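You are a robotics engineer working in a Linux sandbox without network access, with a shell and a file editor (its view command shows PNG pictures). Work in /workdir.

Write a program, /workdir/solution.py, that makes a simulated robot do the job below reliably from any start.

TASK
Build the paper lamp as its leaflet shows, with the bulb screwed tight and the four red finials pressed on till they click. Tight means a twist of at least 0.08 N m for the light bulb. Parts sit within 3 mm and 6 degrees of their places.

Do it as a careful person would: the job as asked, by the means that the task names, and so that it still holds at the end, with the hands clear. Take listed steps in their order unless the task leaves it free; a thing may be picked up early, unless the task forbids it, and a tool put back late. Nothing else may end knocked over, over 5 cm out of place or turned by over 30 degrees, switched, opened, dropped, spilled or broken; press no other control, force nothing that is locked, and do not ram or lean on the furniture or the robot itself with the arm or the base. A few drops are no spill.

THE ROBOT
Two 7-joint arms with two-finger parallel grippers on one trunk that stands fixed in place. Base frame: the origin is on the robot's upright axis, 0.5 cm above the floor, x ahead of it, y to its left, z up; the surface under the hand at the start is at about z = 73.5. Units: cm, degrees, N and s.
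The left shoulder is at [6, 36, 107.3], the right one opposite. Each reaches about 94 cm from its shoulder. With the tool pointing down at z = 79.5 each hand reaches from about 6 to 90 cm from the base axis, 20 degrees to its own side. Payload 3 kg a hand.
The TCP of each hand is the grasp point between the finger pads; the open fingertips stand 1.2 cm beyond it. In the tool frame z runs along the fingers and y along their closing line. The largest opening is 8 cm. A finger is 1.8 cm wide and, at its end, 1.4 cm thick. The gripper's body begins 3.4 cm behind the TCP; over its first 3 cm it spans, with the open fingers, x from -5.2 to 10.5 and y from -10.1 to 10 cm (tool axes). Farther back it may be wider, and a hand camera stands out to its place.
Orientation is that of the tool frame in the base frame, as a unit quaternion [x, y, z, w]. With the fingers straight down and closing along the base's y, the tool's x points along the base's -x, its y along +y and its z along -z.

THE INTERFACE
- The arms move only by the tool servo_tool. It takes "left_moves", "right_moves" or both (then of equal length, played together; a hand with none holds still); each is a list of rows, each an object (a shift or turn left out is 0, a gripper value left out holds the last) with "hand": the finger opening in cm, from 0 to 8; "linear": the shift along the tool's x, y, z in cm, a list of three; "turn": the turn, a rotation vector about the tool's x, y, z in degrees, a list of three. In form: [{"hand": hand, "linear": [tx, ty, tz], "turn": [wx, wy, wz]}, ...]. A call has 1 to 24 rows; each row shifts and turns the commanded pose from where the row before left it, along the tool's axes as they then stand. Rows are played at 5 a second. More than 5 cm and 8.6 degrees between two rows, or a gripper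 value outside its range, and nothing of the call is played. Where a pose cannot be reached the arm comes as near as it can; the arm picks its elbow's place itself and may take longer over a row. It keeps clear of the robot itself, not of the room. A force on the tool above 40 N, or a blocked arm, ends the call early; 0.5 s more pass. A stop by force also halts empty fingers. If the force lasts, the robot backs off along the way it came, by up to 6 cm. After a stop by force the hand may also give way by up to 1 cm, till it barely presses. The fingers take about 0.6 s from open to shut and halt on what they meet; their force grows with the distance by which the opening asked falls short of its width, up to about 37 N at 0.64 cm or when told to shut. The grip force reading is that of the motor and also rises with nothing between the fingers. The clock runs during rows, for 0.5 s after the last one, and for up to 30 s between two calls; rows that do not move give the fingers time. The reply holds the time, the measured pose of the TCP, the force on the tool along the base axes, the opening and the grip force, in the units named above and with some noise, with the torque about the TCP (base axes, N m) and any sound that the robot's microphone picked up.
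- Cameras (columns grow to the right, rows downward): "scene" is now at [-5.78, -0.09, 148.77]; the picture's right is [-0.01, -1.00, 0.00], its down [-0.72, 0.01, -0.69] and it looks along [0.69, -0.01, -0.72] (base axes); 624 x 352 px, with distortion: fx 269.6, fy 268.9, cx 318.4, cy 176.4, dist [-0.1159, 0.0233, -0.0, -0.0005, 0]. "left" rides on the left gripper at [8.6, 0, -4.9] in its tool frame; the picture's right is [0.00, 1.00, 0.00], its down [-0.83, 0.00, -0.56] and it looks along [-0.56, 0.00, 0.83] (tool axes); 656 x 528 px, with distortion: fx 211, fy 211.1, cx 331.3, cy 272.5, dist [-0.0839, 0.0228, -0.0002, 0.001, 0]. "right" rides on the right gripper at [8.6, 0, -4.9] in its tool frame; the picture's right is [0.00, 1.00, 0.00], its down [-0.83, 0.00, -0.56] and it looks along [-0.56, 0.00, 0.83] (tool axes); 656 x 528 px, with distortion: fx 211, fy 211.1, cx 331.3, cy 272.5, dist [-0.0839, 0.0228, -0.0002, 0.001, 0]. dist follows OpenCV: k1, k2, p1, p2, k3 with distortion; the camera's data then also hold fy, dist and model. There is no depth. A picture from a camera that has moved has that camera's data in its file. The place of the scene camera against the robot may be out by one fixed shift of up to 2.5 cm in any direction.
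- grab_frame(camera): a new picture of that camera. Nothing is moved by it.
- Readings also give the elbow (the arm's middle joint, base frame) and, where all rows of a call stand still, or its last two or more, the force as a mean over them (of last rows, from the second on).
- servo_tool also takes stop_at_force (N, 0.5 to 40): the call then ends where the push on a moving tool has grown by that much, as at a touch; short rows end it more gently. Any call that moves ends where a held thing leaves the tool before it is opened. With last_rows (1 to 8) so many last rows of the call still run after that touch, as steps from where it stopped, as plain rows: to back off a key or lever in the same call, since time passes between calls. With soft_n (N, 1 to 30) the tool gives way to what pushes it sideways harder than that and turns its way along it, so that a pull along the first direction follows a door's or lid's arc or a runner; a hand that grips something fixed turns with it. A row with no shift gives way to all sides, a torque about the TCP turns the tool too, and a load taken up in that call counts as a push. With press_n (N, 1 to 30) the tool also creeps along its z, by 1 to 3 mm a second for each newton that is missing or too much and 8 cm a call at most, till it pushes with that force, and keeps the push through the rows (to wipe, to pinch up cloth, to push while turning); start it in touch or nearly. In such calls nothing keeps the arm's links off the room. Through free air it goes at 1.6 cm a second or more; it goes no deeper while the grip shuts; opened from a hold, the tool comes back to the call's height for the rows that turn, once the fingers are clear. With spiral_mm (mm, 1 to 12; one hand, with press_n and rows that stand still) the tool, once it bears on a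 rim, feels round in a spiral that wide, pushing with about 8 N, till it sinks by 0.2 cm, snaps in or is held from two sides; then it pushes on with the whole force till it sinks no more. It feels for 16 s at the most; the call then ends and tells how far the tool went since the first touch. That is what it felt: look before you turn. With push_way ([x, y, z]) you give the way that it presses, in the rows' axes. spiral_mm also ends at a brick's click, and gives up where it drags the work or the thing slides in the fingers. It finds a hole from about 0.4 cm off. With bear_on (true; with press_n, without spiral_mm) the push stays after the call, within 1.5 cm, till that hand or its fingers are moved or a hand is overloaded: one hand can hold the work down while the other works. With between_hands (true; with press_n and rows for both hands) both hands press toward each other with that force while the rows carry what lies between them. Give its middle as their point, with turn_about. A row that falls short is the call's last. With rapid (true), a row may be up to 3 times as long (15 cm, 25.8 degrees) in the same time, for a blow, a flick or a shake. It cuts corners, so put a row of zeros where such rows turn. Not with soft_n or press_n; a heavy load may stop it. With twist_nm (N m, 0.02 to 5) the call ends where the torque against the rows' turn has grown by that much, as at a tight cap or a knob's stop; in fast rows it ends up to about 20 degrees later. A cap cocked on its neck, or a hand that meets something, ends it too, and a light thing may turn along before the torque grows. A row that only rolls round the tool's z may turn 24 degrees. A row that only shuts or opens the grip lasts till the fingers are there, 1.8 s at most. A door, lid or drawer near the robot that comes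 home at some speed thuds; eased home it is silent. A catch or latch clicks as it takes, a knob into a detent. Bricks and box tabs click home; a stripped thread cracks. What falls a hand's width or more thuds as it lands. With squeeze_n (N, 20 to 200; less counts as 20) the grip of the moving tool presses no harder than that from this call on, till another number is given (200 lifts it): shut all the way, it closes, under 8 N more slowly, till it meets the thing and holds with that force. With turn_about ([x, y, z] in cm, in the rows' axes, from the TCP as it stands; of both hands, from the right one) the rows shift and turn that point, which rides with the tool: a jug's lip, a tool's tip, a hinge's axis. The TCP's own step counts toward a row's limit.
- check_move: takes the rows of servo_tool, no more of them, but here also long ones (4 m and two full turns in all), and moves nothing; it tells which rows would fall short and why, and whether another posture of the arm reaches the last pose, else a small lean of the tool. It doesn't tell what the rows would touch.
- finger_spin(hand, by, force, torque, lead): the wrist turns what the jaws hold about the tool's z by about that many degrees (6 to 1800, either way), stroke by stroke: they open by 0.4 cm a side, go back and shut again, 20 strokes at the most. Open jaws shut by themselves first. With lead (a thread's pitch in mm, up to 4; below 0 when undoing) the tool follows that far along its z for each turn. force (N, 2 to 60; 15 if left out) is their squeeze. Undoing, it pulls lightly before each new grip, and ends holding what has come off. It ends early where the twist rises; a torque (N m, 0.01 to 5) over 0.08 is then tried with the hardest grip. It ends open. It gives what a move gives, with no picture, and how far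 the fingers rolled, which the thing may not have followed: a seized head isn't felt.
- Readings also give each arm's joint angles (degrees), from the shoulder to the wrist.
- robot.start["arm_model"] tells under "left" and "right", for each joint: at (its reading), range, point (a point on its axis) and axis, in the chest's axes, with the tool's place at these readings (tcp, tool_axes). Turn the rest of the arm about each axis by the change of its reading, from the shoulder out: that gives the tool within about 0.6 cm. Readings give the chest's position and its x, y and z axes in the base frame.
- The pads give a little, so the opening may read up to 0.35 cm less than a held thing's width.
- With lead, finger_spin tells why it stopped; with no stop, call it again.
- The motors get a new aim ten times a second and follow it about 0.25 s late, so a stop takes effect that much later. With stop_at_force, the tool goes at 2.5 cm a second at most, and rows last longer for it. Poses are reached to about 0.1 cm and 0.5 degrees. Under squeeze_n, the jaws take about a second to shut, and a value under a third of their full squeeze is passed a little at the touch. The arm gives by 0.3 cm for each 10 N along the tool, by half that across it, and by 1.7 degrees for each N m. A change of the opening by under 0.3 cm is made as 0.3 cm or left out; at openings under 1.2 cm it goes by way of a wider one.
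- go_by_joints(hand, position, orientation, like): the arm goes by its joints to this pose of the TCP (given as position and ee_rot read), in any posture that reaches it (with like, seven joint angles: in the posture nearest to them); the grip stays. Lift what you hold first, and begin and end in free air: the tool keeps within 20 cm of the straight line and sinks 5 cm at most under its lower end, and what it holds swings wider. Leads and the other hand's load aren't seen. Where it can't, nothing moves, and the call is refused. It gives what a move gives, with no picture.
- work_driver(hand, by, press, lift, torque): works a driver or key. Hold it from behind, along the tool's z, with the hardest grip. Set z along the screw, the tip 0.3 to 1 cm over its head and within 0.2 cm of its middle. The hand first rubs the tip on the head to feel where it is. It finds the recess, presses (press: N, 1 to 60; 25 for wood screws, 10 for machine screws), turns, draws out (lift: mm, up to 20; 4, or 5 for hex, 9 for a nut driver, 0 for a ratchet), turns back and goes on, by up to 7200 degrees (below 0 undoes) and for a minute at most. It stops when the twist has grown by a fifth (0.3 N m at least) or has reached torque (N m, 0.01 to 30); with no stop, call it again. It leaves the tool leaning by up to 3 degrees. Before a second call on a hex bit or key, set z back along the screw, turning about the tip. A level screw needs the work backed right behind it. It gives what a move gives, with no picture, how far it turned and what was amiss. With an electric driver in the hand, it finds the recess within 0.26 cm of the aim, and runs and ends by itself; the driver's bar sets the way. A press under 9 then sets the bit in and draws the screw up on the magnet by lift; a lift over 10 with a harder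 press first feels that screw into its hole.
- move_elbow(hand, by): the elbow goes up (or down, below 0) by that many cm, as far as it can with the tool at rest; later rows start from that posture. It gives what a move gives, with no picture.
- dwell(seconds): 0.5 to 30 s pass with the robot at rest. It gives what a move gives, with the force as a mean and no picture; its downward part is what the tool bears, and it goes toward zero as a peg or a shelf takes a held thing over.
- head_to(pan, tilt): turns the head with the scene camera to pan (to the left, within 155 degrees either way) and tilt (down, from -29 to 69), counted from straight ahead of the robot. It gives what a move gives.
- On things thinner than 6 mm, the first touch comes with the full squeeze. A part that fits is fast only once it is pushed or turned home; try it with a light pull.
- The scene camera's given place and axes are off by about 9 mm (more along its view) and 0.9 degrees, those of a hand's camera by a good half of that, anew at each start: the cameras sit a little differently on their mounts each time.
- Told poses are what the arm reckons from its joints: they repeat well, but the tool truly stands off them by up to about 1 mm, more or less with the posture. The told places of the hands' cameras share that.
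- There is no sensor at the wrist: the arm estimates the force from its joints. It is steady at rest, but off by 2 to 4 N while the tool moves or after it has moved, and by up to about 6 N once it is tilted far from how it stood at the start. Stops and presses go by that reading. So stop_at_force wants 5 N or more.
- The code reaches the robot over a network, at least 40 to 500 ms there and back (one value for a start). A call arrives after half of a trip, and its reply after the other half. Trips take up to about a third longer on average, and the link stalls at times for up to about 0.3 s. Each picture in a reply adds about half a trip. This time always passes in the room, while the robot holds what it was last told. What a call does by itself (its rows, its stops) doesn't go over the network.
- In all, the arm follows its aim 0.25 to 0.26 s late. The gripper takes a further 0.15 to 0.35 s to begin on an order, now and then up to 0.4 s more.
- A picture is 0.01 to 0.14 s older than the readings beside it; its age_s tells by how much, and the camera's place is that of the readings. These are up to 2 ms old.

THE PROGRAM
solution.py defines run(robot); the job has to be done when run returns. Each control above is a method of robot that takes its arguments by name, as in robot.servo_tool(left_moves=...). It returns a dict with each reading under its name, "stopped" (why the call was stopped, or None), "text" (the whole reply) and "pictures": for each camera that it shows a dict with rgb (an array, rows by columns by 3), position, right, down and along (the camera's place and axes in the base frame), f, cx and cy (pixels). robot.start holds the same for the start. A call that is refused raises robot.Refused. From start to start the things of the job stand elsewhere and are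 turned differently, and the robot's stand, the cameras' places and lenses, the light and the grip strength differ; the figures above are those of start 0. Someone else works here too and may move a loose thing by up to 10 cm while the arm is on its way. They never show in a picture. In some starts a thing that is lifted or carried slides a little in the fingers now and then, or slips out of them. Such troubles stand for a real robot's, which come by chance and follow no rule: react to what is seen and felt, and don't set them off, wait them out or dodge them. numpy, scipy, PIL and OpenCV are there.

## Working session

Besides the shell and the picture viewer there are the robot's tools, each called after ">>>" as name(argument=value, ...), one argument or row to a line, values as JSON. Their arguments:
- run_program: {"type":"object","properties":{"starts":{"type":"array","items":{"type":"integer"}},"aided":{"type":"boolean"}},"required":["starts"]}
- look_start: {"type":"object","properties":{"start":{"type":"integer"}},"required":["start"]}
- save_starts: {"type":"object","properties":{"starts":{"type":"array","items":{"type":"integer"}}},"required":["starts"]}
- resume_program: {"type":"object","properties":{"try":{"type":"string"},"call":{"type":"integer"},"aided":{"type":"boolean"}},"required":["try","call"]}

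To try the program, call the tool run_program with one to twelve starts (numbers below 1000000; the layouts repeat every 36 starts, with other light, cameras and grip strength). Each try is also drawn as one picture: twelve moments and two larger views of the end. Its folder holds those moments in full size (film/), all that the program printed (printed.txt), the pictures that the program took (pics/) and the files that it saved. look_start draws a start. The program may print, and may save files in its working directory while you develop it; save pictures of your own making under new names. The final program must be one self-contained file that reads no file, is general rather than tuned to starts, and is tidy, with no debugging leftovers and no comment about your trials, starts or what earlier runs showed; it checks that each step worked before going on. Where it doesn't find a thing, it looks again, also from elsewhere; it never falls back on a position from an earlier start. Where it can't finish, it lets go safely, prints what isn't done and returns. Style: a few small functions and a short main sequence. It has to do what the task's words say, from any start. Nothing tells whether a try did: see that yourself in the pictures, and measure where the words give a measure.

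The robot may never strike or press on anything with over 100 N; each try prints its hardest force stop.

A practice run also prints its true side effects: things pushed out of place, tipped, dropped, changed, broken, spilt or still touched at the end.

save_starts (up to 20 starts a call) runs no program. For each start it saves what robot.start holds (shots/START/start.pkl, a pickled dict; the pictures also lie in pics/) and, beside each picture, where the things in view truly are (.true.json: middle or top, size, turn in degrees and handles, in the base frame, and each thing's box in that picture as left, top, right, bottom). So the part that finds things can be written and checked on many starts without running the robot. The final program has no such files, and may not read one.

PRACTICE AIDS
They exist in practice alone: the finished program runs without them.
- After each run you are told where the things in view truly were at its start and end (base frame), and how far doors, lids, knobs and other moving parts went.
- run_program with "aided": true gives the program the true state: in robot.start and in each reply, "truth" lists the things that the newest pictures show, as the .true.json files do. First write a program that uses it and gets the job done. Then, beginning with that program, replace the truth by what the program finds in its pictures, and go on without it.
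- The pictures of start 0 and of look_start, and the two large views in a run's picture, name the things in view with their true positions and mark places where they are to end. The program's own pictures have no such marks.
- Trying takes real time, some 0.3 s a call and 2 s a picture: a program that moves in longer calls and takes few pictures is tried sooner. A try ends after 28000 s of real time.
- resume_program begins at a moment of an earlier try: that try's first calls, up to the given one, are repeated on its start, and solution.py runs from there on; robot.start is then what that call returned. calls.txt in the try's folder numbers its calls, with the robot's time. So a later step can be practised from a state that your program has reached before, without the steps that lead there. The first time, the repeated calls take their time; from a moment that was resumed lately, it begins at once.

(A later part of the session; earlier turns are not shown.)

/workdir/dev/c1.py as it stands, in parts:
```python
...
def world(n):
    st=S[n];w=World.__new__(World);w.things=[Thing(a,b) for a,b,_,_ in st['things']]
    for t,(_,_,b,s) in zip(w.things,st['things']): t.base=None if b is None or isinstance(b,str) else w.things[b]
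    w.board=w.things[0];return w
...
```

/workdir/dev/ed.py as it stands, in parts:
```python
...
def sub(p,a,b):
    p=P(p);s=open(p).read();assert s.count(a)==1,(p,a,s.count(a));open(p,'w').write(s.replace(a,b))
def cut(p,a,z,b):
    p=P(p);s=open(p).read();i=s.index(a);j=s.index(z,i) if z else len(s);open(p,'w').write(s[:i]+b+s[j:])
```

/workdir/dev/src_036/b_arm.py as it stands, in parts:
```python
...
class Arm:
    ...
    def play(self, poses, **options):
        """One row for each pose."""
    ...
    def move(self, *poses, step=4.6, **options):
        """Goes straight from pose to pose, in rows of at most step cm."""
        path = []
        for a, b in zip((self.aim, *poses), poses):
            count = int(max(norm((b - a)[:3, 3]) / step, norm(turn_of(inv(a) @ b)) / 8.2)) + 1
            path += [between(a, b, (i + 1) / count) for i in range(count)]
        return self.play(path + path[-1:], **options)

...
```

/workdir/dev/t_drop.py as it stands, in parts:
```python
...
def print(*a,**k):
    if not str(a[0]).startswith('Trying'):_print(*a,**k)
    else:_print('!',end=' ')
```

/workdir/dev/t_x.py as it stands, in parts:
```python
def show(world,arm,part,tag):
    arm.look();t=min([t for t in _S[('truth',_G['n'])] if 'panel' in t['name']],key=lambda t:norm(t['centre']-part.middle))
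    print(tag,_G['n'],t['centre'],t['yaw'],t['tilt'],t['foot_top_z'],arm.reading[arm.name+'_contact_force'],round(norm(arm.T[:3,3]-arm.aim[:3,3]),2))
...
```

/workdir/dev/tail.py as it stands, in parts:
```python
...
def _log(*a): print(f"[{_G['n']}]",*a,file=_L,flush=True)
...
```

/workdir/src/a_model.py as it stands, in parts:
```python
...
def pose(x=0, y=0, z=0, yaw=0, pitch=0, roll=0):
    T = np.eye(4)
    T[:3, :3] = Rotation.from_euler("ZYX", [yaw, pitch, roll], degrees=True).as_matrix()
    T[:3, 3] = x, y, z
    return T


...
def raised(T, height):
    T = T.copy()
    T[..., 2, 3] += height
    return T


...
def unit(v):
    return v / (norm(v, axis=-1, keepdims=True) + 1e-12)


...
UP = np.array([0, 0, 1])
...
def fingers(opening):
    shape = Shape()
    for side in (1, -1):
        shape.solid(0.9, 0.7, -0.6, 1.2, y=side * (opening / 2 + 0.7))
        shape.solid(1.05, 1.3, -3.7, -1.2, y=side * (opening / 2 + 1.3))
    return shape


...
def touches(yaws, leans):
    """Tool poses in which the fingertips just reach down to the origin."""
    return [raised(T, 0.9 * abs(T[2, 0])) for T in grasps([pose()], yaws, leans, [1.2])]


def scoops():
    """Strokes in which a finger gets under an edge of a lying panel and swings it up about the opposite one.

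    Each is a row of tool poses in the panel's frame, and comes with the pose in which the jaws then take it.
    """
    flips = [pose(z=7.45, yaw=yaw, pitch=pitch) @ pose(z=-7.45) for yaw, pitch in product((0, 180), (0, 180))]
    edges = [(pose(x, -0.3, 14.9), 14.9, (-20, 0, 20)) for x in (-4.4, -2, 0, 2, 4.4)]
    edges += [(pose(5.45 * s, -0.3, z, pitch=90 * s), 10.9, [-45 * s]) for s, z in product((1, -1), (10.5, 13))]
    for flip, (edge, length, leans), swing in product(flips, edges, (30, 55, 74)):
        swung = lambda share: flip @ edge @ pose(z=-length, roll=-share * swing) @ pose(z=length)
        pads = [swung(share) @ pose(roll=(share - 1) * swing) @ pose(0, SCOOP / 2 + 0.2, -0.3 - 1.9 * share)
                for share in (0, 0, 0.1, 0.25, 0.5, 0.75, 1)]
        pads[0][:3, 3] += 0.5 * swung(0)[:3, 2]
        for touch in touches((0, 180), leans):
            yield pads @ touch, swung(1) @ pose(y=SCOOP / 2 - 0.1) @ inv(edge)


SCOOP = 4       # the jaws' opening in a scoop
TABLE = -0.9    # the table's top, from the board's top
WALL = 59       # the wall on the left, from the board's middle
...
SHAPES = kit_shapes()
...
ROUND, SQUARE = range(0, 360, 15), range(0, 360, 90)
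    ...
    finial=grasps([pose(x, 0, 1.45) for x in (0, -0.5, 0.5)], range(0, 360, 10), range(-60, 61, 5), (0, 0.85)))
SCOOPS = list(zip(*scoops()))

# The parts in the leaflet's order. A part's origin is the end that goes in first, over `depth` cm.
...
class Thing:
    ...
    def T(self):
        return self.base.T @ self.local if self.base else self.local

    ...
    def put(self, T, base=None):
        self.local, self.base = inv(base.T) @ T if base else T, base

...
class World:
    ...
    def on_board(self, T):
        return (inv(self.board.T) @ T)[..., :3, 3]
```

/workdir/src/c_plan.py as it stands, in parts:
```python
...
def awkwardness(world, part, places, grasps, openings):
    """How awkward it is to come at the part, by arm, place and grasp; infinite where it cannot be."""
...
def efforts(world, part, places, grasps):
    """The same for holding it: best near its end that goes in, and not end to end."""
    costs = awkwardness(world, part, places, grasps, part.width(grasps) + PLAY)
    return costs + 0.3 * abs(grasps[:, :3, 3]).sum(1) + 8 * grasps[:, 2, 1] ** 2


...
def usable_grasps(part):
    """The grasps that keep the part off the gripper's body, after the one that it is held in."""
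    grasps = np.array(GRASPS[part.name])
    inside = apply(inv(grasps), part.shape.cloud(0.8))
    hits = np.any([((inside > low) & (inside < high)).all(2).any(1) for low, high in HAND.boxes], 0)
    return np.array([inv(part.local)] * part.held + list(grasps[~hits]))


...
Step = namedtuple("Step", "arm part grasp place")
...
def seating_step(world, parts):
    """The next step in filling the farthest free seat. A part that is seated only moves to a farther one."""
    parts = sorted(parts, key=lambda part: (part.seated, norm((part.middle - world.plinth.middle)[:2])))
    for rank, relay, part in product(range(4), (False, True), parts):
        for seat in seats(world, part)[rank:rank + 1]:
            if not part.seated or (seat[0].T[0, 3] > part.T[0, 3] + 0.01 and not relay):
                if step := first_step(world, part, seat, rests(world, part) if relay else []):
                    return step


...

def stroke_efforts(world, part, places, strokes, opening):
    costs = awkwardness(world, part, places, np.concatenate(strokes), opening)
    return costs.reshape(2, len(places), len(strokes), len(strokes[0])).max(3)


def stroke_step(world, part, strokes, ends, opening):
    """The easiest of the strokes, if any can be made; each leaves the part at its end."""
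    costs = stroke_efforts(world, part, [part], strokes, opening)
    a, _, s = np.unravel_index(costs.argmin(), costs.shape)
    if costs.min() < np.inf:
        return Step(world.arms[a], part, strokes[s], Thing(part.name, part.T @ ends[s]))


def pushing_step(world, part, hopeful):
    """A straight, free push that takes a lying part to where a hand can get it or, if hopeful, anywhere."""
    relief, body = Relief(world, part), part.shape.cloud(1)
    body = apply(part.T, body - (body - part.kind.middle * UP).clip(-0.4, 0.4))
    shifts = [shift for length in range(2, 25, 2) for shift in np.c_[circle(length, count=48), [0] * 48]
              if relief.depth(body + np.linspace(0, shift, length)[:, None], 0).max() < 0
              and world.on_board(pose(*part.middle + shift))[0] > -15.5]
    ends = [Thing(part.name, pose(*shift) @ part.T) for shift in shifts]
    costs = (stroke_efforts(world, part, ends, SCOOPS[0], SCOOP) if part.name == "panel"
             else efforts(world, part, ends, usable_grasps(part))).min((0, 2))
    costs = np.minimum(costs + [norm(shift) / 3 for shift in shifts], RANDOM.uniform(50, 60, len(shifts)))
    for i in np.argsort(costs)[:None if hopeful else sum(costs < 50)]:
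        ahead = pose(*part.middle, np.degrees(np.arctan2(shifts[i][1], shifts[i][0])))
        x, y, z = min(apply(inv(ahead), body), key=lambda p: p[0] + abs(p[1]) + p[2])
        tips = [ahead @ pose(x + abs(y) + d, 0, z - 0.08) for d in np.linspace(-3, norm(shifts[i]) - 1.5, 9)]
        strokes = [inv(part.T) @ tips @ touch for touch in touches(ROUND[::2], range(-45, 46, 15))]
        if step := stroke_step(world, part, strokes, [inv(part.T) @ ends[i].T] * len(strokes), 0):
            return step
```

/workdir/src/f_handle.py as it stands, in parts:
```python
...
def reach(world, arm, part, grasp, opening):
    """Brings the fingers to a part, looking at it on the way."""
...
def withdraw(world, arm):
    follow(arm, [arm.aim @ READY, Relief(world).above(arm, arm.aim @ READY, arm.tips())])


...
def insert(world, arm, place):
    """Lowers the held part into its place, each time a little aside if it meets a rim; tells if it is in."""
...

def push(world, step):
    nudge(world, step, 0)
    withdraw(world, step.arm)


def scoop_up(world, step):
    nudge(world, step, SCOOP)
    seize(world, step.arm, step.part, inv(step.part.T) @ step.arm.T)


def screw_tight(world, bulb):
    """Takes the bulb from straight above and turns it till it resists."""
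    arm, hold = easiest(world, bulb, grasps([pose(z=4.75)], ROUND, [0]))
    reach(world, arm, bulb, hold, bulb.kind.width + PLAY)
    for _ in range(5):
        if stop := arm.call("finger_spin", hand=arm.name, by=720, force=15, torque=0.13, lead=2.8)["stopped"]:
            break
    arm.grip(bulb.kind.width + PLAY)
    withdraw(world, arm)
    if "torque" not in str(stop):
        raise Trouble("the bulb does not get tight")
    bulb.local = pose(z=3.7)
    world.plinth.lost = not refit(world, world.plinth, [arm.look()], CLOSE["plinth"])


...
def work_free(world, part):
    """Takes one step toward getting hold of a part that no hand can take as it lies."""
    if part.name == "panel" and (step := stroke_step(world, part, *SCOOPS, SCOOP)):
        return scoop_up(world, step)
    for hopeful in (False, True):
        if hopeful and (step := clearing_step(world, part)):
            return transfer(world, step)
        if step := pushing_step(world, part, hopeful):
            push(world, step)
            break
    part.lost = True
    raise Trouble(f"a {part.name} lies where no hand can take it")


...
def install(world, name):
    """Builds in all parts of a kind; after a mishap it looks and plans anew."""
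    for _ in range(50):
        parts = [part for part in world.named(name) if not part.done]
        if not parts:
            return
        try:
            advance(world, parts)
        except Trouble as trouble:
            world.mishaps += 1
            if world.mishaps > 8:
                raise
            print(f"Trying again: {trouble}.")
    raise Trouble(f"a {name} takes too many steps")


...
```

```bash
cd /workdir && cat src/d_see.py src/e_find.py
```

```text
# ---------------------------------------------------------------- seeing

class View:
    def __init__(self, arm, picture):
        self.arm, self.tool, self.picture = arm, arm.T, picture
        self.own_boxes = HAND.boxes + [box + [[-0.3], [0.3]] for box in fingers(arm.width).boxes]
        self.rgb = cv2.GaussianBlur(np.float32(picture["rgb"]), (0, 0), 0.7)
        slope = (cv2.Sobel(self.rgb, -1, 1, 0) + 1j * cv2.Sobel(self.rgb, -1, 0, 1)) / 8
        doubled = (slope ** 2).sum(2)
        doubled /= np.sqrt(abs(doubled) + 1e-6)
        self.edges = np.dstack([doubled.real, doubled.imag]) / (2 + 1.5 * np.percentile(abs(doubled), 25))

    @property
    def T(self):
        return self.tool @ self.arm.mount

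    def pixels(self, points):
        x, y, z = np.moveaxis(apply(inv(self.T), points), -1, 0)
        x, y = (x / z.clip(0.1)).clip(-3, 3), (y / z.clip(0.1)).clip(-3, 3)
        k1, k2, p1, p2, _ = self.picture["dist"]
        r = x * x + y * y
        bend = 1 + k1 * r + k2 * r * r + 2 * p1 * y + 2 * p2 * x
        return np.stack([self.picture["f"] * (x * bend + p2 * r) + self.picture["cx"],
                         self.picture["fy"] * (y * bend + p1 * r) + self.picture["cy"]], -1)

    def sees(self, points, things):
        """Which points are in the picture and hidden by none of the things, nor by the hand."""
        pixels = self.pixels(points)
        seen = ((pixels > 4) & (pixels < np.array(self.rgb.shape[1::-1]) - 5)).all(1)
        for T, boxes in [(self.tool, self.own_boxes)] + [(t.T, t.shape.boxes) for t in things]:
            eye = apply(inv(T), self.T[None, :3, 3]).T
            rays = apply(inv(T), points[seen]).T.copy() - eye + 1e-9
            clear, reach, skin = True, 1 / rays, 0.4 / norm(rays, axis=0)
            for low, high in boxes:
                a, b = (low[:, None] + 0.03 - eye) * reach, (high[:, None] - 0.03 - eye) * reach
                enter, leave = np.minimum(a, b).max(0), np.maximum(a, b).min(0)
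                clear = clear & ((enter > leave) | (leave < 0) | (np.minimum(leave, enter + skin) > 1))
            seen[seen] = clear
        return seen

    def contours(self, group, things):
        """Points of the group at which the picture should show an edge, its normals, and weights.

        Edges that run close beside others blur into them and count for little.
        """
        found = []
        for thing in group:
            skin = thing.shape.skin
            sight = unit(skin[:, :3] - apply(inv(thing.T), self.T[None, :3, 3]))
            rim = abs(dot(sight, skin[:, 3:])) < 0.05
            lines = np.r_[thing.shape.edges,
                          np.c_[skin[rim, :3], np.cross(sight[rim], skin[rim, 3:]), np.ones(rim.sum())]]
            found.append(np.c_[apply(thing.T, lines[:, :3]), lines[:, 3:6] @ thing.T[:3, :3].T, lines[:, 6]])
        lines = np.concatenate(found)
        points, ways, weights = np.split(lines[self.sees(lines[:, :3], things)], [3, 6], 1)
        pixels = self.pixels(points)
        normals = unit(self.pixels(points + 0.01 * ways) - pixels)[:, ::-1] * [1, -1]
        pairs = i, j = KDTree(pixels).query_pairs(4.5, output_type="ndarray").T
        beside = norm(np.cross(points[i] - points[j], ways[i]), axis=1) > 0.3
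        weights[pairs[:, beside & (abs(dot(normals[i], normals[j])) > 0.85)]] *= 0.1
        some = np.unique(pixels // 3 @ [1, 1000], return_index=True)[1]
        return points[some], normals[some], weights[some]

    def profiles(self, points, normals):
        """How strong an edge runs across each normal, at each of the OFFSETS from its point."""
        places = np.float32(self.pixels(points)[:, None] + OFFSETS[:, None] * normals[:, None])
        edges = cv2.remap(self.edges, places, None, cv2.INTER_CUBIC) if len(points) else places
        return dot(edges, np.c_[normals ** 2 @ [1, -1], 2 * normals.prod(1)][:, None]).clip(0)

    def colours(self, points):
        return cv2.remap(self.rgb, np.float32(self.pixels(points)), None, cv2.INTER_LINEAR)


def coloured(name, rgb):
    """Which of these colours such a thing may have."""
    red, green, blue = np.moveaxis(np.log(rgb + 3), -1, 0)
    return COLOURS[name](red - green, blue - green) if name in COLOURS else blue - red < 0.08


COLOURS = dict(board=lambda red, blue: blue - red > 0.1,
               bulb=lambda red, blue: (abs(red) < 0.13) & (blue > -0.22) & (blue - red < 0.13),
               finial=lambda red, blue: red > 0.62,
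               leaflet=lambda red, blue: red < 0.62)
OFFSETS = np.arange(-24, 24.1, 0.5)    # pixels


def peaks(profiles):
    """The edges in the profiles: how sure each is (0 to 1), and its exact offset."""
    before, after = np.roll(profiles, 1, 1), np.roll(profiles, -1, 1)
    sure = profiles ** 4 / (profiles ** 4 + 1) * ((profiles >= before) & (profiles > after))
    sure[:, [0, -1]] = 0
    before, after = np.roll(profiles, 2, 1), np.roll(profiles, -2, 1)
    return sure, OFFSETS + (0.5 * (after - before) / (2 * profiles - before - after).clip(1e-3)).clip(-1, 1)


def coarse_change(slopes, sure):
    """Tries random changes, ever closer round the best, for the one that meets the most edges."""
    some = RANDOM.permutation(len(slopes))[:600]
    slopes, sure, best = slopes[some], sure[some], np.zeros((1, slopes.shape[1]))
    for scale in (1.2, 0.5, 0.25, 0.12, 0.06):
        tries = np.r_[best, RANDOM.choice(best, 1500) + RANDOM.normal(0, scale, (1500, slopes.shape[1]))]
        width = 1.5 + 0.4 * scale * np.median(norm(slopes, axis=1))
        near = np.max([np.roll(sure, k, 1) * np.exp(-(k / width) ** 2) for k in range(-12, 13)], 0)
        index = (2 * (tries @ slopes.T - OFFSETS[0]) + 0.5).clip(0, len(OFFSETS) - 1).astype(int)
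        score = near[np.arange(len(near)), index].mean(1) - 0.004 * dot(tries, tries)
        best = tries[np.argsort(-score)[:12]]
    return best[0]


def fine_change(slopes, sure, offsets, expected, so_far):
    """Least squares on the edges nearest to those expected, and how many points lie on an edge."""
    rows = np.arange(len(slopes))
    for window in (2, 2, 1.5, 1.2, 1, 1):
        weights = sure / (1 + ((offsets - expected[:, None]) / window) ** 2) ** 2
        nearest = weights.argmax(1)
        weighted = slopes.T * weights[rows, nearest]
        change = np.linalg.solve(weighted @ slopes + np.eye(len(so_far)),
                                 weighted @ offsets[rows, nearest] - so_far)
        expected = slopes @ change
    return change, weights[rows, nearest].sum()


def fit(world, thing, views, spread, mount_spread=(0,) * 6, focus=None, hidden=0):
    """Moves a thing, with what rides on it, onto the edges in the views; tells how well they agree.

    The spread says how far x, y, z, yaw, pitch and roll may be off. With a mount spread, the place
    of the views' camera on its hand is corrected as well. Edges near a focus count the most.
    The less there is to be seen of the thing, the nearer the result comes to `hidden`.
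    """
    group = [thing] + [t for t in world.things if t.base is thing]
    spreads, so_far, arm = np.r_[spread, mount_spread], np.zeros(12), views[0].arm
    about = lambda frame, change: frame @ pose(*change) @ inv(frame)
    pivot = thing.pivot()
    hiding = [t for t in world.things if t is not thing] + [thing] * bool(len(thing.shape.edges))
    for turn in range(3):
        seen = []
        for view in views:
            points, normals, weights = view.contours(group, hiding)
            nudges = np.array([about(view.T, -d[6:]) @ about(pivot, d[:6]) for d in np.diag(spreads) / 100])
            slopes = 100 * dot(view.pixels(apply(nudges, points)) - view.pixels(points), normals).T
            if focus is not None:
                weights = weights * 5 / (1 + norm(points - focus, axis=1, keepdims=True) ** 2 / 25) ** 2
            if len(points) > 5:
                sure, offsets = peaks(view.profiles(points, normals))
                seen.append((slopes, sure * weights, offsets, weights))
        if not seen:
            return hidden
        together = [np.concatenate(column) for column in zip(*seen)]
        expected = [0 * slopes[:, 0] if turn else slopes @ coarse_change(slopes, sure / weights.mean())
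                    for slopes, sure, _, weights in (seen if any(mount_spread) else [together])]
        change, hits = fine_change(*together[:3], np.concatenate(expected), so_far)
        so_far += change
        thing.put(about(pivot, change[:6] * spread) @ thing.T, thing.base)
        arm.mount = arm.mount @ pose(*change[6:] * mount_spread)
    return (hits + 8 * hidden) / (together[3].sum() + 8)


def match(world, thing, views, spread):
    """Fits a thing, and tells from 0 to 1 how well both its edges and its colour agree."""
    agreement = fit(world, thing, views, spread)
    core, others = apply(thing.T, thing.shape.core), [t for t in world.things if t is not thing]
    right = np.concatenate([coloured(thing.name, view.colours(core[None]))[0, view.sees(core, others)]
                            for view in views])
    return agreement * (right.sum() + 0.5) / (len(right) + 0.5)


def best_match(world, thing, guesses, views, spread):
    """Fits from each guess and keeps the best result that is not in another thing's place."""
    results = [(0, thing.T)]
    for T in guesses:
        thing.put(T, thing.base)
        results.append((match(world, thing, views, spread) * vacant(world, thing, thing), thing.T))
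    score, T = max(results, key=lambda result: result[0])
    thing.put(T, thing.base)
    return score


def sightings(world, thing, views, yaws):
    """Poses on the work surface at which the views show the thing's colour and outline, best first."""
    cell, lying = 0.4, thing.kind.lying if thing.kind else pose()
    boxes = [apply(lying, list(product(*box.T))) for box in thing.shape.boxes]
    grid = np.dstack(np.mgrid[-40:40:cell, -64:64:cell])
    points = apply(world.board.T, np.dstack([grid, np.full(grid.shape[:2], np.mean(boxes, (0, 1))[2])]))
    region = np.ones(grid.shape[:2], bool)
    if thing is not world.board:
        region = (abs(grid - [4, 0]) < [23, 52]).all(2)
        region &= Relief(world, thing).depth(points[:, :, None], 0.2) < 0
    votes, counts = np.zeros((2, *region.shape), np.float32)
    others = [t for t in world.things if t not in (thing, world.board) and t.base is not thing]
    for view in views:
        seen = region.copy()
        seen[region] = view.sees(points[region], others)
        votes += seen * (2.0 * coloured(thing.name, view.colours(points)) - 1)
        counts += seen
    if thing.name not in COLOURS:    # wood is as brown as the table round the board
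        votes *= (abs(grid) < [17, 38]).all(2)
    scores = np.array([cv2.filter2D(votes / (counts + 0.5), -1, footprint(boxes, yaw, cell),
                                    borderType=cv2.BORDER_CONSTANT) for yaw in yaws])
    best, turn, found = scores.max(0), scores.argmax(0), []
    while best.max() > 0.4 * scores.max() > 0 and len(found) < 6:
        at = np.unravel_index(best.argmax(), best.shape)
        z = 0 if thing is world.board or (abs(grid[at]) < (17.3, 38.3)).all() else TABLE
        found.append(world.board.T @ pose(*grid[at], z, yaws[turn[at]]) @ lying)
        best[norm(grid - grid[at], axis=2) < np.abs(boxes).max()] = 0
    return found


def novelties(world, part, view):
    """Maps of what the other things do not explain: the part's colour, and edges of eight directions."""
    others = [thing for thing in world.things if thing is not part]
    known, patterned = np.zeros((2, *view.rgb.shape[:2]), np.uint8)
    known[tuple(np.int32(view.pixels(view.contours(others, others)[0])).T[::-1])] = 1
    for thing in others:
        if thing.name in ("panel", "leaflet", part.name):
            cv2.fillConvexPoly(patterned, cv2.convexHull(np.int32(view.pixels(apply(thing.T, thing.shape.cloud(4))))), 1)
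    edges = (norm(view.edges, axis=2) > 1.5) & (cv2.dilate(known, np.ones((7, 7))) + patterned == 0)
    distances = [cv2.distanceTransform(np.uint8(~edges | (unit(view.edges) @ way < 0.85)), cv2.DIST_L2, 3)
                 for way in circle(1, count=8)]
    return cv2.blur(np.where(patterned, 0.3, coloured(part.name, view.rgb)), (9, 9)), np.dstack(distances)


def likeness(view, maps, T, marks, core, blur):
    """How well a shape's marks (point, direction) and its core, at poses T, meet a view's novelties."""
    at = lambda pixels: tuple(np.int32(pixels[..., 1 - i]).clip(0, view.rgb.shape[i] - 1) for i in (0, 1))
    pixels = view.pixels(apply(T, marks[:, :3]))
    ways = (view.pixels(apply(T, marks[:, :3] + 0.1 * marks[:, 3:6])) - pixels) @ [1j, -1]
    distances = maps[1][*at(pixels), np.int32(np.angle(ways ** 2) * 4 / np.pi + 8.5) % 8]
    return maps[0][at(view.pixels(apply(T, core)))].mean(-1), (1 / (1 + (distances / blur) ** 2)).mean(-1)


def tumbles(world, part, views):
    """Poses of a fallen part, resting on whatever is there: random tries, ever closer round the best."""
    shape, middle, relief = part.shape, part.kind.middle * UP, Relief(world, part)
    marks = RANDOM.choice(shape.edges if len(shape.edges) else shape.skin, 30)[:, :6] - [*middle, 0, 0, 0]
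    maps, best = [novelties(world, part, view) for view in views], np.tile(pose(*part.middle), (200, 1, 1))
    for size in (10, 6, 3, 2, 1.5, 1, 0.6, 0.3):
        T = np.tile(best[np.arange(200) % 130], (120, 1, 1, 1))
        turns = Rotation.from_rotvec(RANDOM.normal(0, size / 6, (119 * 200, 3))).as_matrix()
        T[1:, :, :3, :3] @= turns.reshape(119, 200, 3, 3)
        T[1:, :, :2, 3] += RANDOM.normal(0, size, (119, 200, 2))
        T = raised(T, relief.depth(apply(T, marks[:, :3]), 0))
        colour, outline = np.mean([likeness(view, found, T, marks, shape.core - middle, 2 + 4 * min(size, 3))
                                   for view, found in zip(views, maps)], 0)
        score = colour * outline ** bool(len(shape.edges))
        best = T[score.argmax(0), range(200)][np.argsort(-score.max(0))]
    ends = apply(best, [[0, 0, 2], [0, 0, -2]]).reshape(200, 6)
    return [T for i, T in enumerate(best) if (norm(ends[:i] - ends[i], axis=1) > 1.5).all()][:10]


def footprint(boxes, yaw, cell):
    """A filter for the top view of the boxes: it adds up to 1 within them, and to -0.5 round them."""
    corners = apply(pose(yaw=yaw), boxes)[..., 1::-1] / cell
    half = int(abs(corners).max()) + 6
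    inside = np.zeros((2 * half + 1,) * 2, np.float32)
    for box in corners:
        cv2.fillConvexPoly(inside, cv2.convexHull(np.int32(box + half + 0.5)), 1)
    around = cv2.dilate(inside, np.ones((9, 9))) - cv2.dilate(inside, np.ones((3, 3)))
    return inside / inside.sum() - 0.5 * around / around.sum()


# ---------------------------------------------------------------- finding

SEEN, FOUND = 0.33, 0.52    # the least match of a thing that is where expected, and of one that was lost

# How far x, y, z, yaw, pitch and roll may be off: at first sight, when seen before, and in the hand.
ROUGH = dict(plinth=(1, 1, 0.3, 4, 0, 0), frame=(1, 1, 0.1, 4, 0, 0), bulb=(0.6, 0.6, 0.4, 12, 6, 0),
             finial=(0.4, 0.4, 0.2, 0, 0, 0), post=(0.15, 0.15, 0.05, 2, 0, 0),
             panel=(0.3, 0.1, 0.05, 1, 0, 2), board=(1, 1, 0.8, 1.5, 0, 0))
CLOSE = dict(ROUGH, plinth=(0.3, 0.3, 0.02, 2, 0, 0), frame=(0.3, 0.3, 0.02, 2, 0, 0),
             bulb=(0.3, 0.3, 0.03, 6, 1, 0), finial=(0.3, 0.3, 0.02, 0, 0, 0),
             board=(0.2, 0.2, 0.02, 0.3, 0, 0))
HELD = dict(bulb=(0.015, 0.03, 0.015, 0.3, 0.5, 0.3), post=(0.1, 0.05, 0.3, 0.3, 2, 0.5),
            panel=(0.05, 0.03, 0.3, 0.3, 2, 0.5), frame=(0.3, 0.1, 0.2, 1.5, 3, 2),
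            finial=(0.015, 0.03, 0.015, 0, 0.3, 0.3))
SLID = dict(dict.fromkeys(HELD, (0.4, 0.05, 0.6, 1, 4, 1)), bulb=(0.2, 0.03, 0.05, 0, 0, 0),
            finial=(0.2, 0.03, 0.05, 0, 0, 0))
FALLEN = dict(dict.fromkeys(HELD, (0.4, 0.4, 0.3, 6, 6, 6)), finial=(0.4, 0.4, 0.3, 12, 0, 0))
MOUNT = (0.4, 0.4, 0.6, 0.5, 0.5, 0.5)    # the same for a camera on its hand


def locate(world, thing, views):
    """Tells how well the views show the thing: where it was, in a holder, or on the work surface."""
    guesses = [thing.T] + sightings(world, thing, views, ROUND if thing.name != "finial" else [0])
    if thing is world.plinth:
        guesses += [T @ pose(yaw=a) for T in guesses[1:2] for a in range(-30, 60, 15)]
    guesses += [place.T for place in holders(world, thing)]
    return best_match(world, thing, guesses, views, ROUGH[thing.name])


def locate_fallen(world, part, views):
    """The same for a part that may also have fallen anyhow."""
    plain, T = locate(world, part, views), part.T
    found, turns = tumbles(world, part, views[-4:]), product((0, 30, 60), (0, 180))
    if part.name == "finial":    # too small to lean on anything: it stands, or lies on its side
        found, turns = [pose(*T[:3, 3]) for T in found[:4]], [(0, 0), *product(ROUND[::2], [90])]
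    guesses = [T @ pose(0, 0, 0, *turn) @ pose(z=-part.kind.middle) for T, turn in product(found, turns)]
    fallen = best_match(world, part, [T] + guesses, views, FALLEN[part.name])
    if fallen < plain + 0.05:
        part.put(T)
    if part.name in ("panel", "frame") and part.T[2, 2] < 0:    # these are alike either way up
        part.put(part.T @ pose(z=2 * part.kind.middle, pitch=180))
    if part.name == "post":
        face_grooves(world, part, views)
    return max(plain, fallen)


def search(world, thing):
    """Looks for a thing from all sides of ever more places, beginning where it was last."""
    last, views = thing.T, []
    x, y, _ = world.on_board(pose(*thing.middle))
    for x, y in [(x, y)] + sorted(product((-8, 12), (-32, 0, 32)), key=lambda spot: np.hypot(spot[0] - x, spot[1] - y)):
        arm = max(world.arms, key=lambda arm: arm.side * y - 10 * arm.parked)
        views += [overlook(world, arm, world.board.T @ pose(x, y, 18, yaw * arm.side)) for yaw in (-90, 0, 90, 180)]
        thing.put(last)
        if (locate_fallen if thing.kind else locate)(world, thing, views) > FOUND - 0.005 * len(views):
            thing.lost = False
            return
    thing.put(last)
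    raise Trouble(f"a {thing.name} is nowhere to be seen")


def find_board(world):
    """Looks down with both hands till the board shows, and makes their cameras agree on it."""
    for x in (50, 62, 42):
        views = []
        for arm in world.arms:
            follow(arm, [raised(arm.T, 112 - arm.T[2, 3]), pose(x, 20 * arm.side, 112) @ DOWN])
            views.append(arm.look())
        for T in sightings(world, world.board, views, range(-40, 41, 2))[:1]:
            world.board.put(T)
            fit(world, world.board, views, ROUGH["board"])
            if min(fit(world, world.board, [view], (0,) * 6, MOUNT) for view in views) > SEEN:
                return views
    raise Trouble("the work board is nowhere to be seen")


def calibrate(world, arm):
    """Looks at the plinth from all sides, which shows how the camera sits on the hand."""
    for _ in range(3):
        (x, y, z), s = world.plinth.T[:3, 3], arm.side
        tour = [world.board.T @ pose(2, 25 * s, 27), pose(x - 6, y + 14 * s, z + 22, roll=-30 * s),
                pose(x - 4, y + 3 * s, z + 23, 90 * s), pose(x - 14, y + 2 * s, z + 19, pitch=-20),
                pose(x - 2, y + 5 * s, z + 24, -90 * s), pose(x - 8, y + 3 * s, z + 22, 180, 25),
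                world.board.T @ pose(12, 30 * s, 26, 180)]
        views = [overlook(world, arm, T) for T in tour]
        if any(fit(world, world.plinth, views, (0.5, 0.5, 0.5, 1, 0, 0), MOUNT) > FOUND for _ in range(4)):
            return views
        arm.mount = arm.told_mount
        locate(world, world.plinth, views)
    raise Trouble("the plinth is nowhere to be seen")


def face_grooves(world, post, views):
    """Turns a post's pose so that its grooves lie where the views show dark stripes and notches."""
    marks = [(1.2, z) for z in range(4, 16, 2)] + [(0.88, 16.4), (0.98, 16.4)]
    marks = np.array([[(x, y, z) for x, z in marks] for y in (0, -0.8, 0.8)])
    darkness = np.zeros(4)
    for (face, turn), view in product(enumerate(QUARTERS), views):
        x, y, z = sight = ((inv(post.T @ turn) @ view.T)[:3, 3] - marks[0]).T
        points = apply(post.T @ turn, marks)
        seen = view.sees(points[0], world.things) & np.where(marks[0, :, 2] < 16, x > 1.2 * abs(y), z > 4)
        light = np.log(view.colours(points) + 3).mean(2)
        darkness[face] += (light[1:].min(0) - light[0] - 0.2).clip(-0.2, 0.3) @ (seen / norm(sight, axis=0) ** 3)
    post.put(post.T @ QUARTERS[np.argmax(darkness + np.roll(darkness, -1))], post.base)
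    post.unsure = not post.upright    # a lying post shows too few of its faces


def survey(world):
    """Finds the board, the plinth, the leaflet and all parts."""
    board, views = world.board, find_board(world)
    leaflet = Thing("leaflet", pose())
    guesses = [board.T @ pose(21, y, TABLE, pitch=-63) for y in range(-10, 11, 5)]
    best_match(world, leaflet, guesses, views, (2, 2.5, 0, 6, 0, 0))
    world.things.append(leaflet)
    locate(world, world.plinth, views)
    world.things.append(world.plinth)
    views = [view for arm in reversed(world.arms) for view in calibrate(world, arm)]
    fit(world, board, views, (0.5, 0.5, 0.5, 1, 0, 0))
    fit(world, leaflet, views, (0.7, 0.7, 0.5, 1, 0, 0))
    for part in world.named("post") + world.named("panel"):
        fit(world, part, views, ROUGH[part.name])
        if part.name == "post":
            face_grooves(world, part, views)
    for name in ["frame", "bulb"] + 4 * ["finial"]:
        part = Thing(name, board.T)
        if locate(world, part, views) < SEEN:
            search(world, part)
        world.things.append(part)
```

```bash
cd /workdir && cat dev/t_x.py; echo ------; cat dev/build.py; echo -----; cat dev/tail.py; echo ----; cat dev/pt.sh
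```

```text
def show(world,arm,part,tag):
    arm.look();t=min([t for t in _S[('truth',_G['n'])] if 'panel' in t['name']],key=lambda t:norm(t['centre']-part.middle))
    print(tag,_G['n'],t['centre'],t['yaw'],t['tilt'],t['foot_top_z'],arm.reading[arm.name+'_contact_force'],round(norm(arm.T[:3,3]-arm.aim[:3,3]),2))
def install(world,name):
    arm=world.arms[0];part=world.named('panel')[0]
    flat=lambda:pose(*part.middle[:2],part.T[2,3]-.3,np.degrees(np.arctan2(-part.T[1,2],-part.T[0,2])))
    best=lambda T:min([T,T@pose(yaw=180)],key=lambda T:arm.strain(T))
    arm.grip(0);u=flat()[:3,0];E=flat()@pose(-7.45)
    T=min([E@pose(-.9,0,.18,y)@pose(z=1.2)@DOWN for y in(0,180)],key=arm.strain);print(arm.strain(T))
    A=pose(*-.5*u)@T;travel(world,arm,pose(*3*u)@A);follow(arm,[raised(A,3),raised(A,1.5)]);arm.move(A,step=.3,stop_at_force=6)
    print(arm.move(pose(*9*u)@T,step=.3,stop_at_force=7)['stopped']);show(world,arm,part,'braced');T=arm.aim
    a=np.radians(90)*(1-np.cos(np.linspace(0,np.pi,24)))/2
    P=[pose(*u*(.1+14.9-14.9*np.cos(t)-.3*np.sin(t))+UP*(14.9*np.sin(t)+.3*np.cos(t)-.3))@T for t in a]
    r=arm.play(P,press_n=8,push_way=(T[:3,:3].T@unit(u-.7*UP)).tolist());print(r['stopped'],(arm.T-P[-1])[:3,3]);show(world,arm,part,'up')
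    arm.move(raised(arm.aim,1.5),step=.2);show(world,arm,part,'free');arm.move(raised(arm.aim,3));show(world,arm,part,'free')
    raise Trouble('end')
def clear_hands(w):w.arms[1].look()
------
import sys,glob,pickle
s=''.join(open(f).read() for f in sorted(glob.glob('/workdir/src/[a-z]_*.py')))
if sys.argv[1:]!=['final']:
    R=None;a=sys.argv[1:]
    ex=[x for x in a if x.endswith('.py')];a=[x for x in a if x not in ex]
    if a:
        n=int(a[1]);R=pickle.dumps((n,pickle.load(open(f'/workdir/runs/{a[0]}/dump.pkl','rb'))[1][n]))
    s+=open('/workdir/dev/tail.py').read()+f'\n_RESUME={R!r}\n'+''.join(open(x).read() for x in ex)
open('/workdir/solution.py','w').write(s)
compile(s,'s','exec')
-----


# ======================= development logging (not part of the program)
import pickle as _pk, traceback as _tb, time as _time
import warnings as _w;_w.filterwarnings('ignore',message='Gimbal')
np.set_printoptions(precision=2, suppress=True, linewidth=220)
_L=open('log.txt','w');_F=[];_S={};_G=dict(n=0,pics=0,w=None,clock=0)
def _log(*a): print(f"[{_G['n']}]",*a,file=_L,flush=True)
def _xyz(T): return np.r_[T[:3,3],Rotation.from_matrix(T[:3,:3]).as_euler('ZYX',degrees=True)]
class _Robot:
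    def __init__(s,r): s.r=r;s.start=dict(r.start);s.Refused=r.Refused
    def __getattr__(s,name):
        def f(**k):
            if _G['w'] and _G['w'].plinth in _G['w'].things:_S[_G['n']]=_state(_G['w'])
            rep=getattr(s.r,name)(**k);_G['n']+=1;_G['clock']=rep.get('clock',_G['clock'])
            if name=='grab_frame':
                p=rep['pictures'][k['camera']];p['id']=_G['n'];cv2.imwrite(f"v{_G['n']}.jpg",np.asarray(p['rgb'])[...,::-1],[cv2.IMWRITE_JPEG_QUALITY,98,cv2.IMWRITE_JPEG_SAMPLING_FACTOR,0x111111])
                if 'truth' in rep:_S[('truth',_G['n'])]=rep['truth']
            else:
                h=k.get('hand') or ('left' if 'left_moves' in k else 'right')
                extra={a:b for a,b in rep.items() if not a.startswith(('left','right','chest','head','stopped')) and a not in('text','pictures','clock','truth','stopped')}
                _log(name[:5],h[0],f"t{_G['clock']:.0f}",len(k.get(h+'_moves',[])),k.get('stop_at_force',''),rep.get(h+'_position'),'F',rep.get(h+'_contact_force'),'w',rep.get(h+'_grip_width'),'j3',rep.get(h+'_joint angles',[0]*3)[2],(rep.get('stopped') or '').replace('stopped in ','').replace('the force on the tool changed by as much','F').replace(' hand)',')')[:28],extra or '',f"gap{_G['st'].part.T[2,3]-_G['st'].place.T[2,3]:.2f}" if k.get('stop_at_force') and 'st' in _G and _G['st'].part.held else '')
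            return rep
        return f
def _state(w):
    ix=lambda b:None if b is None else b.name if isinstance(b,Arm) else w.things.index(b)
    return dict(things=[(t.name,t.local.copy(),ix(t.base),(t.lost,t.done)) for t in w.things],arms=[{k:v for k,v in vars(a).items() if k in('mount','told_mount','opening','parked')} for a in w.arms])
_fit=fit
def fit(world,thing,views,spread,*a,**k):
    T0=thing.T.copy();P=thing.pivot();others=[(t.name,t.T.copy(),t.base is thing) for t in world.things if t is not thing]
    vs=[dict(pic={x:y for x,y in v.picture.items() if x!='rgb'},T=v.tool,w=v.width,cam=v.arm.name,mount=v.arm.mount) for v in views]
    r=_fit(world,thing,views,spread,*a,**k)
    _F.append(dict(name=thing.name,T0=T0,T=thing.T.copy(),spread=spread,held=isinstance(thing.base,Arm),others=others,views=vs,r=r))
    if not _G.get('q'):_log(f'   fit#{len(_F)-1}',thing.name,'held'*isinstance(thing.base,Arm),len(views),f'{r:.2f}',_xyz(inv(P)@thing.T@inv(T0)@P))
    return r
_vi=View.__init__
def _v2(s,arm,p): _vi(s,arm,p);s.width=arm.width
View.__init__=_v2
_transfer=transfer
def transfer(world,st):
    _S[_G['n']]=_state(world);ln=lambda T:round(np.degrees(np.arccos(min(1,-T[2,2]))))
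    m=f"{st.part.name[:4]}@{_G['n']}{st.arm.name[0]}{ln(st.part.T@st.grasp)}/{ln(st.place.T@st.grasp)}"+'*'*(not st.place.seated);_G['st']=st
    _log('=====',m,world.on_board(st.part.T),'->',world.on_board(st.place.T),'grasp',_xyz(st.grasp@DOWN).round(1))
    _transfer(world,st)
_search=search
def search(world,thing):
    try:_search(world,thing)
    finally:
        tr=[t for k in list(_S)[::-1] if isinstance(k,tuple) and k[1]>_G['n']-9 for t in _S[k] if thing.name in t['name']]
        c=apply(thing.T,[[0,0,dict(finial=1.25,post=9.45,panel=7.45,frame=.7,bulb=3.29,plinth=2.58,board=0)[thing.name]]])[0]
        t=min(tr,key=lambda t:norm(t['centre']-c)) if tr else None
        _log('SEARCHED',thing.name,'LOST'*thing.lost,world.on_board(pose(*c)),f'tilt{np.degrees(np.arccos(thing.T[2,2].clip(-1,1))):.0f}',t and f"err {norm(t['centre']-c):.1f} true tilt {t['tilt']}")
_lf=locate_fallen
def locate_fallen(world,part,views):
    n=len(_F);_G['q']=1;r=_lf(world,part,views);_G['q']=0;del _F[n+1:];_log('LOCATE',f'#{n}',part.name,len(views),f'{r:.2f}');return r
_nudge=nudge;SHAPES['wall']=SHAPES['room']
def nudge(world,st,o):
    _log('===== SLIDE','scoop' if o else 'push',st.part.name,st.arm.name,world.on_board(pose(*st.part.middle)),'->',world.on_board(pose(*st.place.middle)));_nudge(world,st,o)
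_survey=survey
def survey(w):
    _G['w']=w
    if not _RESUME: return _survey(w)
    n,S=_pk.loads(_RESUME);_G['n']+=n
    w.things=[Thing(a,b) for a,b,_,_ in S['things']];A={a.name:a for a in w.arms}
    for t,(_,_,b,seat) in zip(w.things,S['things']): t.base=None if b is None else A.get(b) or w.things[b];t.lost,t.done=seat if isinstance(seat,tuple) else (False,seat is not None)
    w.board,w.plinth=w.named('board')[0],w.named('plinth')[0]
    for a,d in zip(w.arms,S['arms']): vars(a).update(d);a.load=next((t for t in w.things if t.base is a),None)
class Trouble(Exception):
    def __init__(s,m): super().__init__(m);_log('TROUBLE',m,[f.name for f in _tb.extract_stack()[-6:-1]])
_run=run
def run(robot):
    r=_Robot(robot);t0=_time.process_time()
    if _RESUME: r.start['pictures']={h:r.grab_frame(camera=h)['pictures'][h] for h in('left','right')}
    try: _run(r)
    except Exception as e: _log(_tb.format_exc());print('\nEXC',repr(e)[:200],[f'{f.name}:{f.lineno}' for f in _tb.extract_tb(e.__traceback__)][-4:])
    print(f"END calls {_G['n']} clock {_G['clock']:.0f} cpu {_time.process_time()-t0:.0f}")
    _pk.dump((_F,_S),open('dump.pkl','wb'))
----
# pt.sh LIST1 LIST2 [kinds]
export OMP_NUM_THREADS=1 OPENBLAS_NUM_THREADS=1
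cd /workdir/dev; python3 plantest.py "$1" $3 > p1.txt 2>&1 & python3 plantest.py "$2" $3 > p2.txt 2>&1; wait; cat p1.txt p2.txt | sed 's/array//g; s/ |/|/g' | cut -c1-260
```

```bash
cd /workdir && cp -r src dev/src_043 && cat dev/ed.py && python3 - <<'E'
import sys;sys.path.insert(0,'dev')
from ed import *
cut('a','def scoops():','TABLE = -0.9','')
sub('a','SCOOPS = list(zip(*scoops()))\n','')
sub('d','(right.sum() + 0.5) / (len(right) + 0.5)','(right.sum() + 0.25) / (len(right) + 0.5)')
E
sed -n '/^def touches/,/^SHAPES/p' src/a_model.py
```

```text
import glob
P=lambda p:glob.glob(f'/workdir/src/{p}_*.py')[0] if len(p)==1 else '/workdir/'+p
def sub(p,a,b):
    p=P(p);s=open(p).read();assert s.count(a)==1,(p,a,s.count(a));open(p,'w').write(s.replace(a,b))
def cut(p,a,z,b):
    p=P(p);s=open(p).read();i=s.index(a);j=s.index(z,i) if z else len(s);open(p,'w').write(s[:i]+b+s[j:])
def touches(yaws, leans):
    """Tool poses in which the fingertips just reach down to the origin."""
    return [raised(T, 0.9 * abs(T[2, 0])) for T in grasps([pose()], yaws, leans, [1.2])]


TABLE = -0.9    # the table's top, from the board's top
WALL = 59       # the wall on the left, from the board's middle
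CLUTTER = 51    # the same for other people's things on the right
PITCH = 6.2     # from the lamp's middle to a post's, along either side
SHAPES = kit_shapes()
```

```bash
cd /workdir && python3 - <<'E'
import sys;sys.path.insert(0,'dev')
from ed import *
cut('c','def stroke_efforts','def pushing_step','''def stroke_step(world, part, strokes, end):
    """The easiest of some strokes of the shut fingers, if any can be made; each is a row of tool poses."""
    strokes = inv(part.T) @ strokes
    costs = awkwardness(world, part, [part], np.concatenate(strokes), 0).reshape(2, len(strokes), -1).max(2)
    a, s = np.unravel_index(costs.argmin(), costs.shape)
    return Step(world.arms[a], part, strokes[s], end) if costs.min() < np.inf else None


''')
cut('c','    costs = (stroke_efforts','    costs = np.minimum','    costs = efforts(world, part, ends, usable_grasps(part)).min((0, 2))\n')
cut('c','        strokes = [inv(part.T) @ tips','            return step','''        strokes = [tips @ touch for touch in touches(ROUND[::2], range(-45, 46, 15))]
        if step := stroke_step(world, part, strokes, ends[i]):
''')
cut('f','def nudge','def screw_tight','''def push(world, step):
    """Moves a lying part by a stroke of the shut fingers."""
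    arm, part, stroke, place = step
    reach(world, arm, part, stroke[0], 0)
    arm.move(*part.T @ stroke[1:], step=0.5, stop_at_force=9)
    part.put(place.T)
    withdraw(world, arm)


''')
cut('f','    if part.name == "panel" and (step := stroke_step','    for hopeful in','')
cut('dev/tail.py','_nudge=nudge','_survey=survey','''_push=push;SHAPES['wall']=SHAPES['room']
def push(world,st):
    _log('===== SLIDE',st.part.name,st.arm.name,world.on_board(pose(*st.part.middle)),'->',world.on_board(pose(*st.place.middle)));_push(world,st)
''')
s=open('dev/t_x.py').read()
i=s.index('    a=np.radians(90)');j=s.index('    arm.move(raised(arm.aim,1.5)')
s=s[:i]+'''    arc=lambda t,L=14.9:pose(*u*(.1+L-L*np.cos(t)-.3*np.sin(t))+UP*(L*np.sin(t)+.3*np.cos(t)-.3))@T
    P=[arc(t) for t in np.radians(62)*(1-np.cos(np.linspace(0,np.pi,24)))/2]
    r=arm.play(P,press_n=8,push_way=(T[:3,:3].T@unit(u-.7*UP)).tolist());print(r['stopped'],(arm.T-P[-1])[:3,3],r['text'][:300]);show(world,arm,part,'up')
    off=pose(*(arm.T-P[-1])[:3,3]);arm.aim=arm.T
    P=[off@arc(t) for t in np.radians(np.linspace(62,90,16))]
    r=arm.play(P,press_n=6,push_way=(-T[2,:3]).tolist());print(r['stopped'],(arm.T-P[-1])[:3,3]);show(world,arm,part,'up')
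'''+s[j:]
open('dev/t_x.py','w').write(s)
E
python3 dev/build.py 041_start166 137 dev/t_x.py
```

```text
(no output)
```

>>> resume_program(
  try="041_start166",
  call=137,
  aided=true,
)

```text
start 166: the program ran to its end; ended at 310 s after 26 calls; force stops 0; side effects: none; picture: runs/044_start166/film.png
truly, at the start (base frame, cm): lamp plinth middle [49.3, 2.2, 76.7], turned -84.0 degrees; grooved post middle [53.2, 35.8, 83.6], turned -84.0 degrees; grooved post middle [53.8, 29.6, 83.6], turned 6.0 degrees; grooved post middle [54.5, 23.5, 83.6], turned 6.0 degrees; grooved post middle [55.2, 17.3, 83.6], turned -84.0 degrees; paper panel middle [53.0, -14.3, 81.5], turned -174.0 degrees; paper panel middle [53.6, -19.8, 81.5], turned -174.0 degrees; paper panel middle [54.2, -25.4, 81.5], turned -174.0 degrees; paper panel middle [54.8, -31.0, 81.5], turned -174.0 degrees; top frame middle [37.7, 38.5, 74.8], turned -109.0 degrees; light bulb middle [32.8, 6.5, 75.6], turned 156.0 degrees; red finial middle [43.1, -32.5, 75.3], turned 146.0 degrees; red finial middle [35.3, -8.2, 75.3], turned 94.0 degrees; red finial middle [35.9, -4.3, 75.3], turned 76.0 degrees; red finial middle [36.6, -24.9, 75.3], turned -6.0 degrees; paper lamp leaflet middle [76.7, 6.5, 86.5], turned -95.0 degrees
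truly, at the end (base frame, cm): lamp plinth middle [49.5, 2.2, 76.7], turned -84.0 degrees; grooved post middle [53.2, 35.8, 83.6], turned -83.0 degrees; grooved post middle [53.9, 29.6, 83.6], turned 7.0 degrees; grooved post middle [54.6, 23.5, 83.6], turned 7.0 degrees; grooved post middle [55.3, 17.3, 83.6], turned -84.0 degrees; paper panel middle [49.5, -16.7, 79.5], turned -123.0 degrees; paper panel middle [58.4, -20.4, 82.5], turned -171.0 degrees; paper panel middle [54.7, -25.4, 81.5], turned -173.0 degrees; paper panel middle [55.3, -31.0, 81.5], turned -173.0 degrees; top frame middle [37.7, 38.5, 74.8], turned -108.0 degrees; light bulb middle [32.1, 4.9, 75.6], turned -136.0 degrees; red finial middle [43.6, -32.5, 75.3], turned 147.0 degrees; red finial middle [35.6, -8.3, 75.3], turned 94.0 degrees; red finial middle [36.2, -4.4, 75.3], turned 76.0 degrees; red finial middle [37.0, -25.0, 75.3], turned -6.0 degrees; blue work board middle [45.5, 1.7, 74.4], turned -83.0 degrees
0.042204844465075775
stopped in row 24 (left hand): the force on the tool changed by as much as was asked; the commanded pose now lies on the row's line, as far along as the tool got
braced 154 [41.4, -16.3, 74.4] -82.0 90 [74.1, 74.7] [0.8, -0.4, 0.8] 0.03
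None [ 3.51  0.69 -2.38] clock: 301.5
left_position: [44.26, -15.8, 85.97]
left_ee_rot: [0.997, 0.081, 0.0, -0.003]
left_contact_force: [-0.2, -0.1, 0.4]
left_wrist_torque: [-0.17, -0.03, 0.07]
left_grip_width: 0.0
left_grip_force: 22.5
left_joint angles: [53.6, 32.2, 0.0, 105.7, -0.3, 42.4, -116.9]
left_elbow: [20.09, 16.8
up 156 [47.3, -14.9, 81.4] -83.0 13 [74.1, 88.7] [-0.2, -0.1, 0.4] 0.03
None [-0.02  0.01 -2.79]
up 158 [49.5, -16.7, 79.5] -123.0 45 [74.0, 84.9] [-0.8, 0.3, 1.4] 0.03
free 160 [49.5, -16.7, 79.5] -123.0 45 [74.0, 84.9] [1.0, 1.0, -1.2] 0.08
free 162 [49.5, -16.7, 79.5] -123.0 45 [74.0, 84.9] [0.2, 0.0, 0.9] 0.05
Stopping: end. Not done: bulb, post, panel, frame, finial.
END calls 163 clock 310 cpu 1
```

```bash
cd /workdir && python3 - <<'E'
import sys;sys.path.insert(0,'dev')
from ed import *
sub('f','if world.mishaps > 8:','if world.mishaps > 10:')
E
sed -n '/^def work_free/,/^def advance/p' src/f_handle.py; python3 dev/build.py; time SMOKE=1 sh dev/pt.sh "[2]" "[3]"
```

```text
def work_free(world, part):
    """Takes one step toward getting hold of a part that no hand can take as it lies."""
    for hopeful in (False, True):
        if hopeful and (step := clearing_step(world, part)):
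            return transfer(world, step)
        if step := pushing_step(world, part, hopeful):
            push(world, step)
            break
    part.lost = True
    raise Trouble(f"a {part.name} lies where no hand can take it")


def advance(world, parts):
2|bu l37/40|po l0 l10 l0 l0|pa r10 r0 r0 r0|fr l0|fi l0 r10 r0 r25|| ey41 j23 d0.4 n45 lim7:4 71s
3|bu r6s20* r46/30|po l10 l0 l0 l0|pa l10 r20 r10 l0 r10|fr l0|fi l10 r35 r5|| ey40 j24 d0.5 n79 79s
real	1m19.874s
user	2m23.881s
sys	0m6.004s
```

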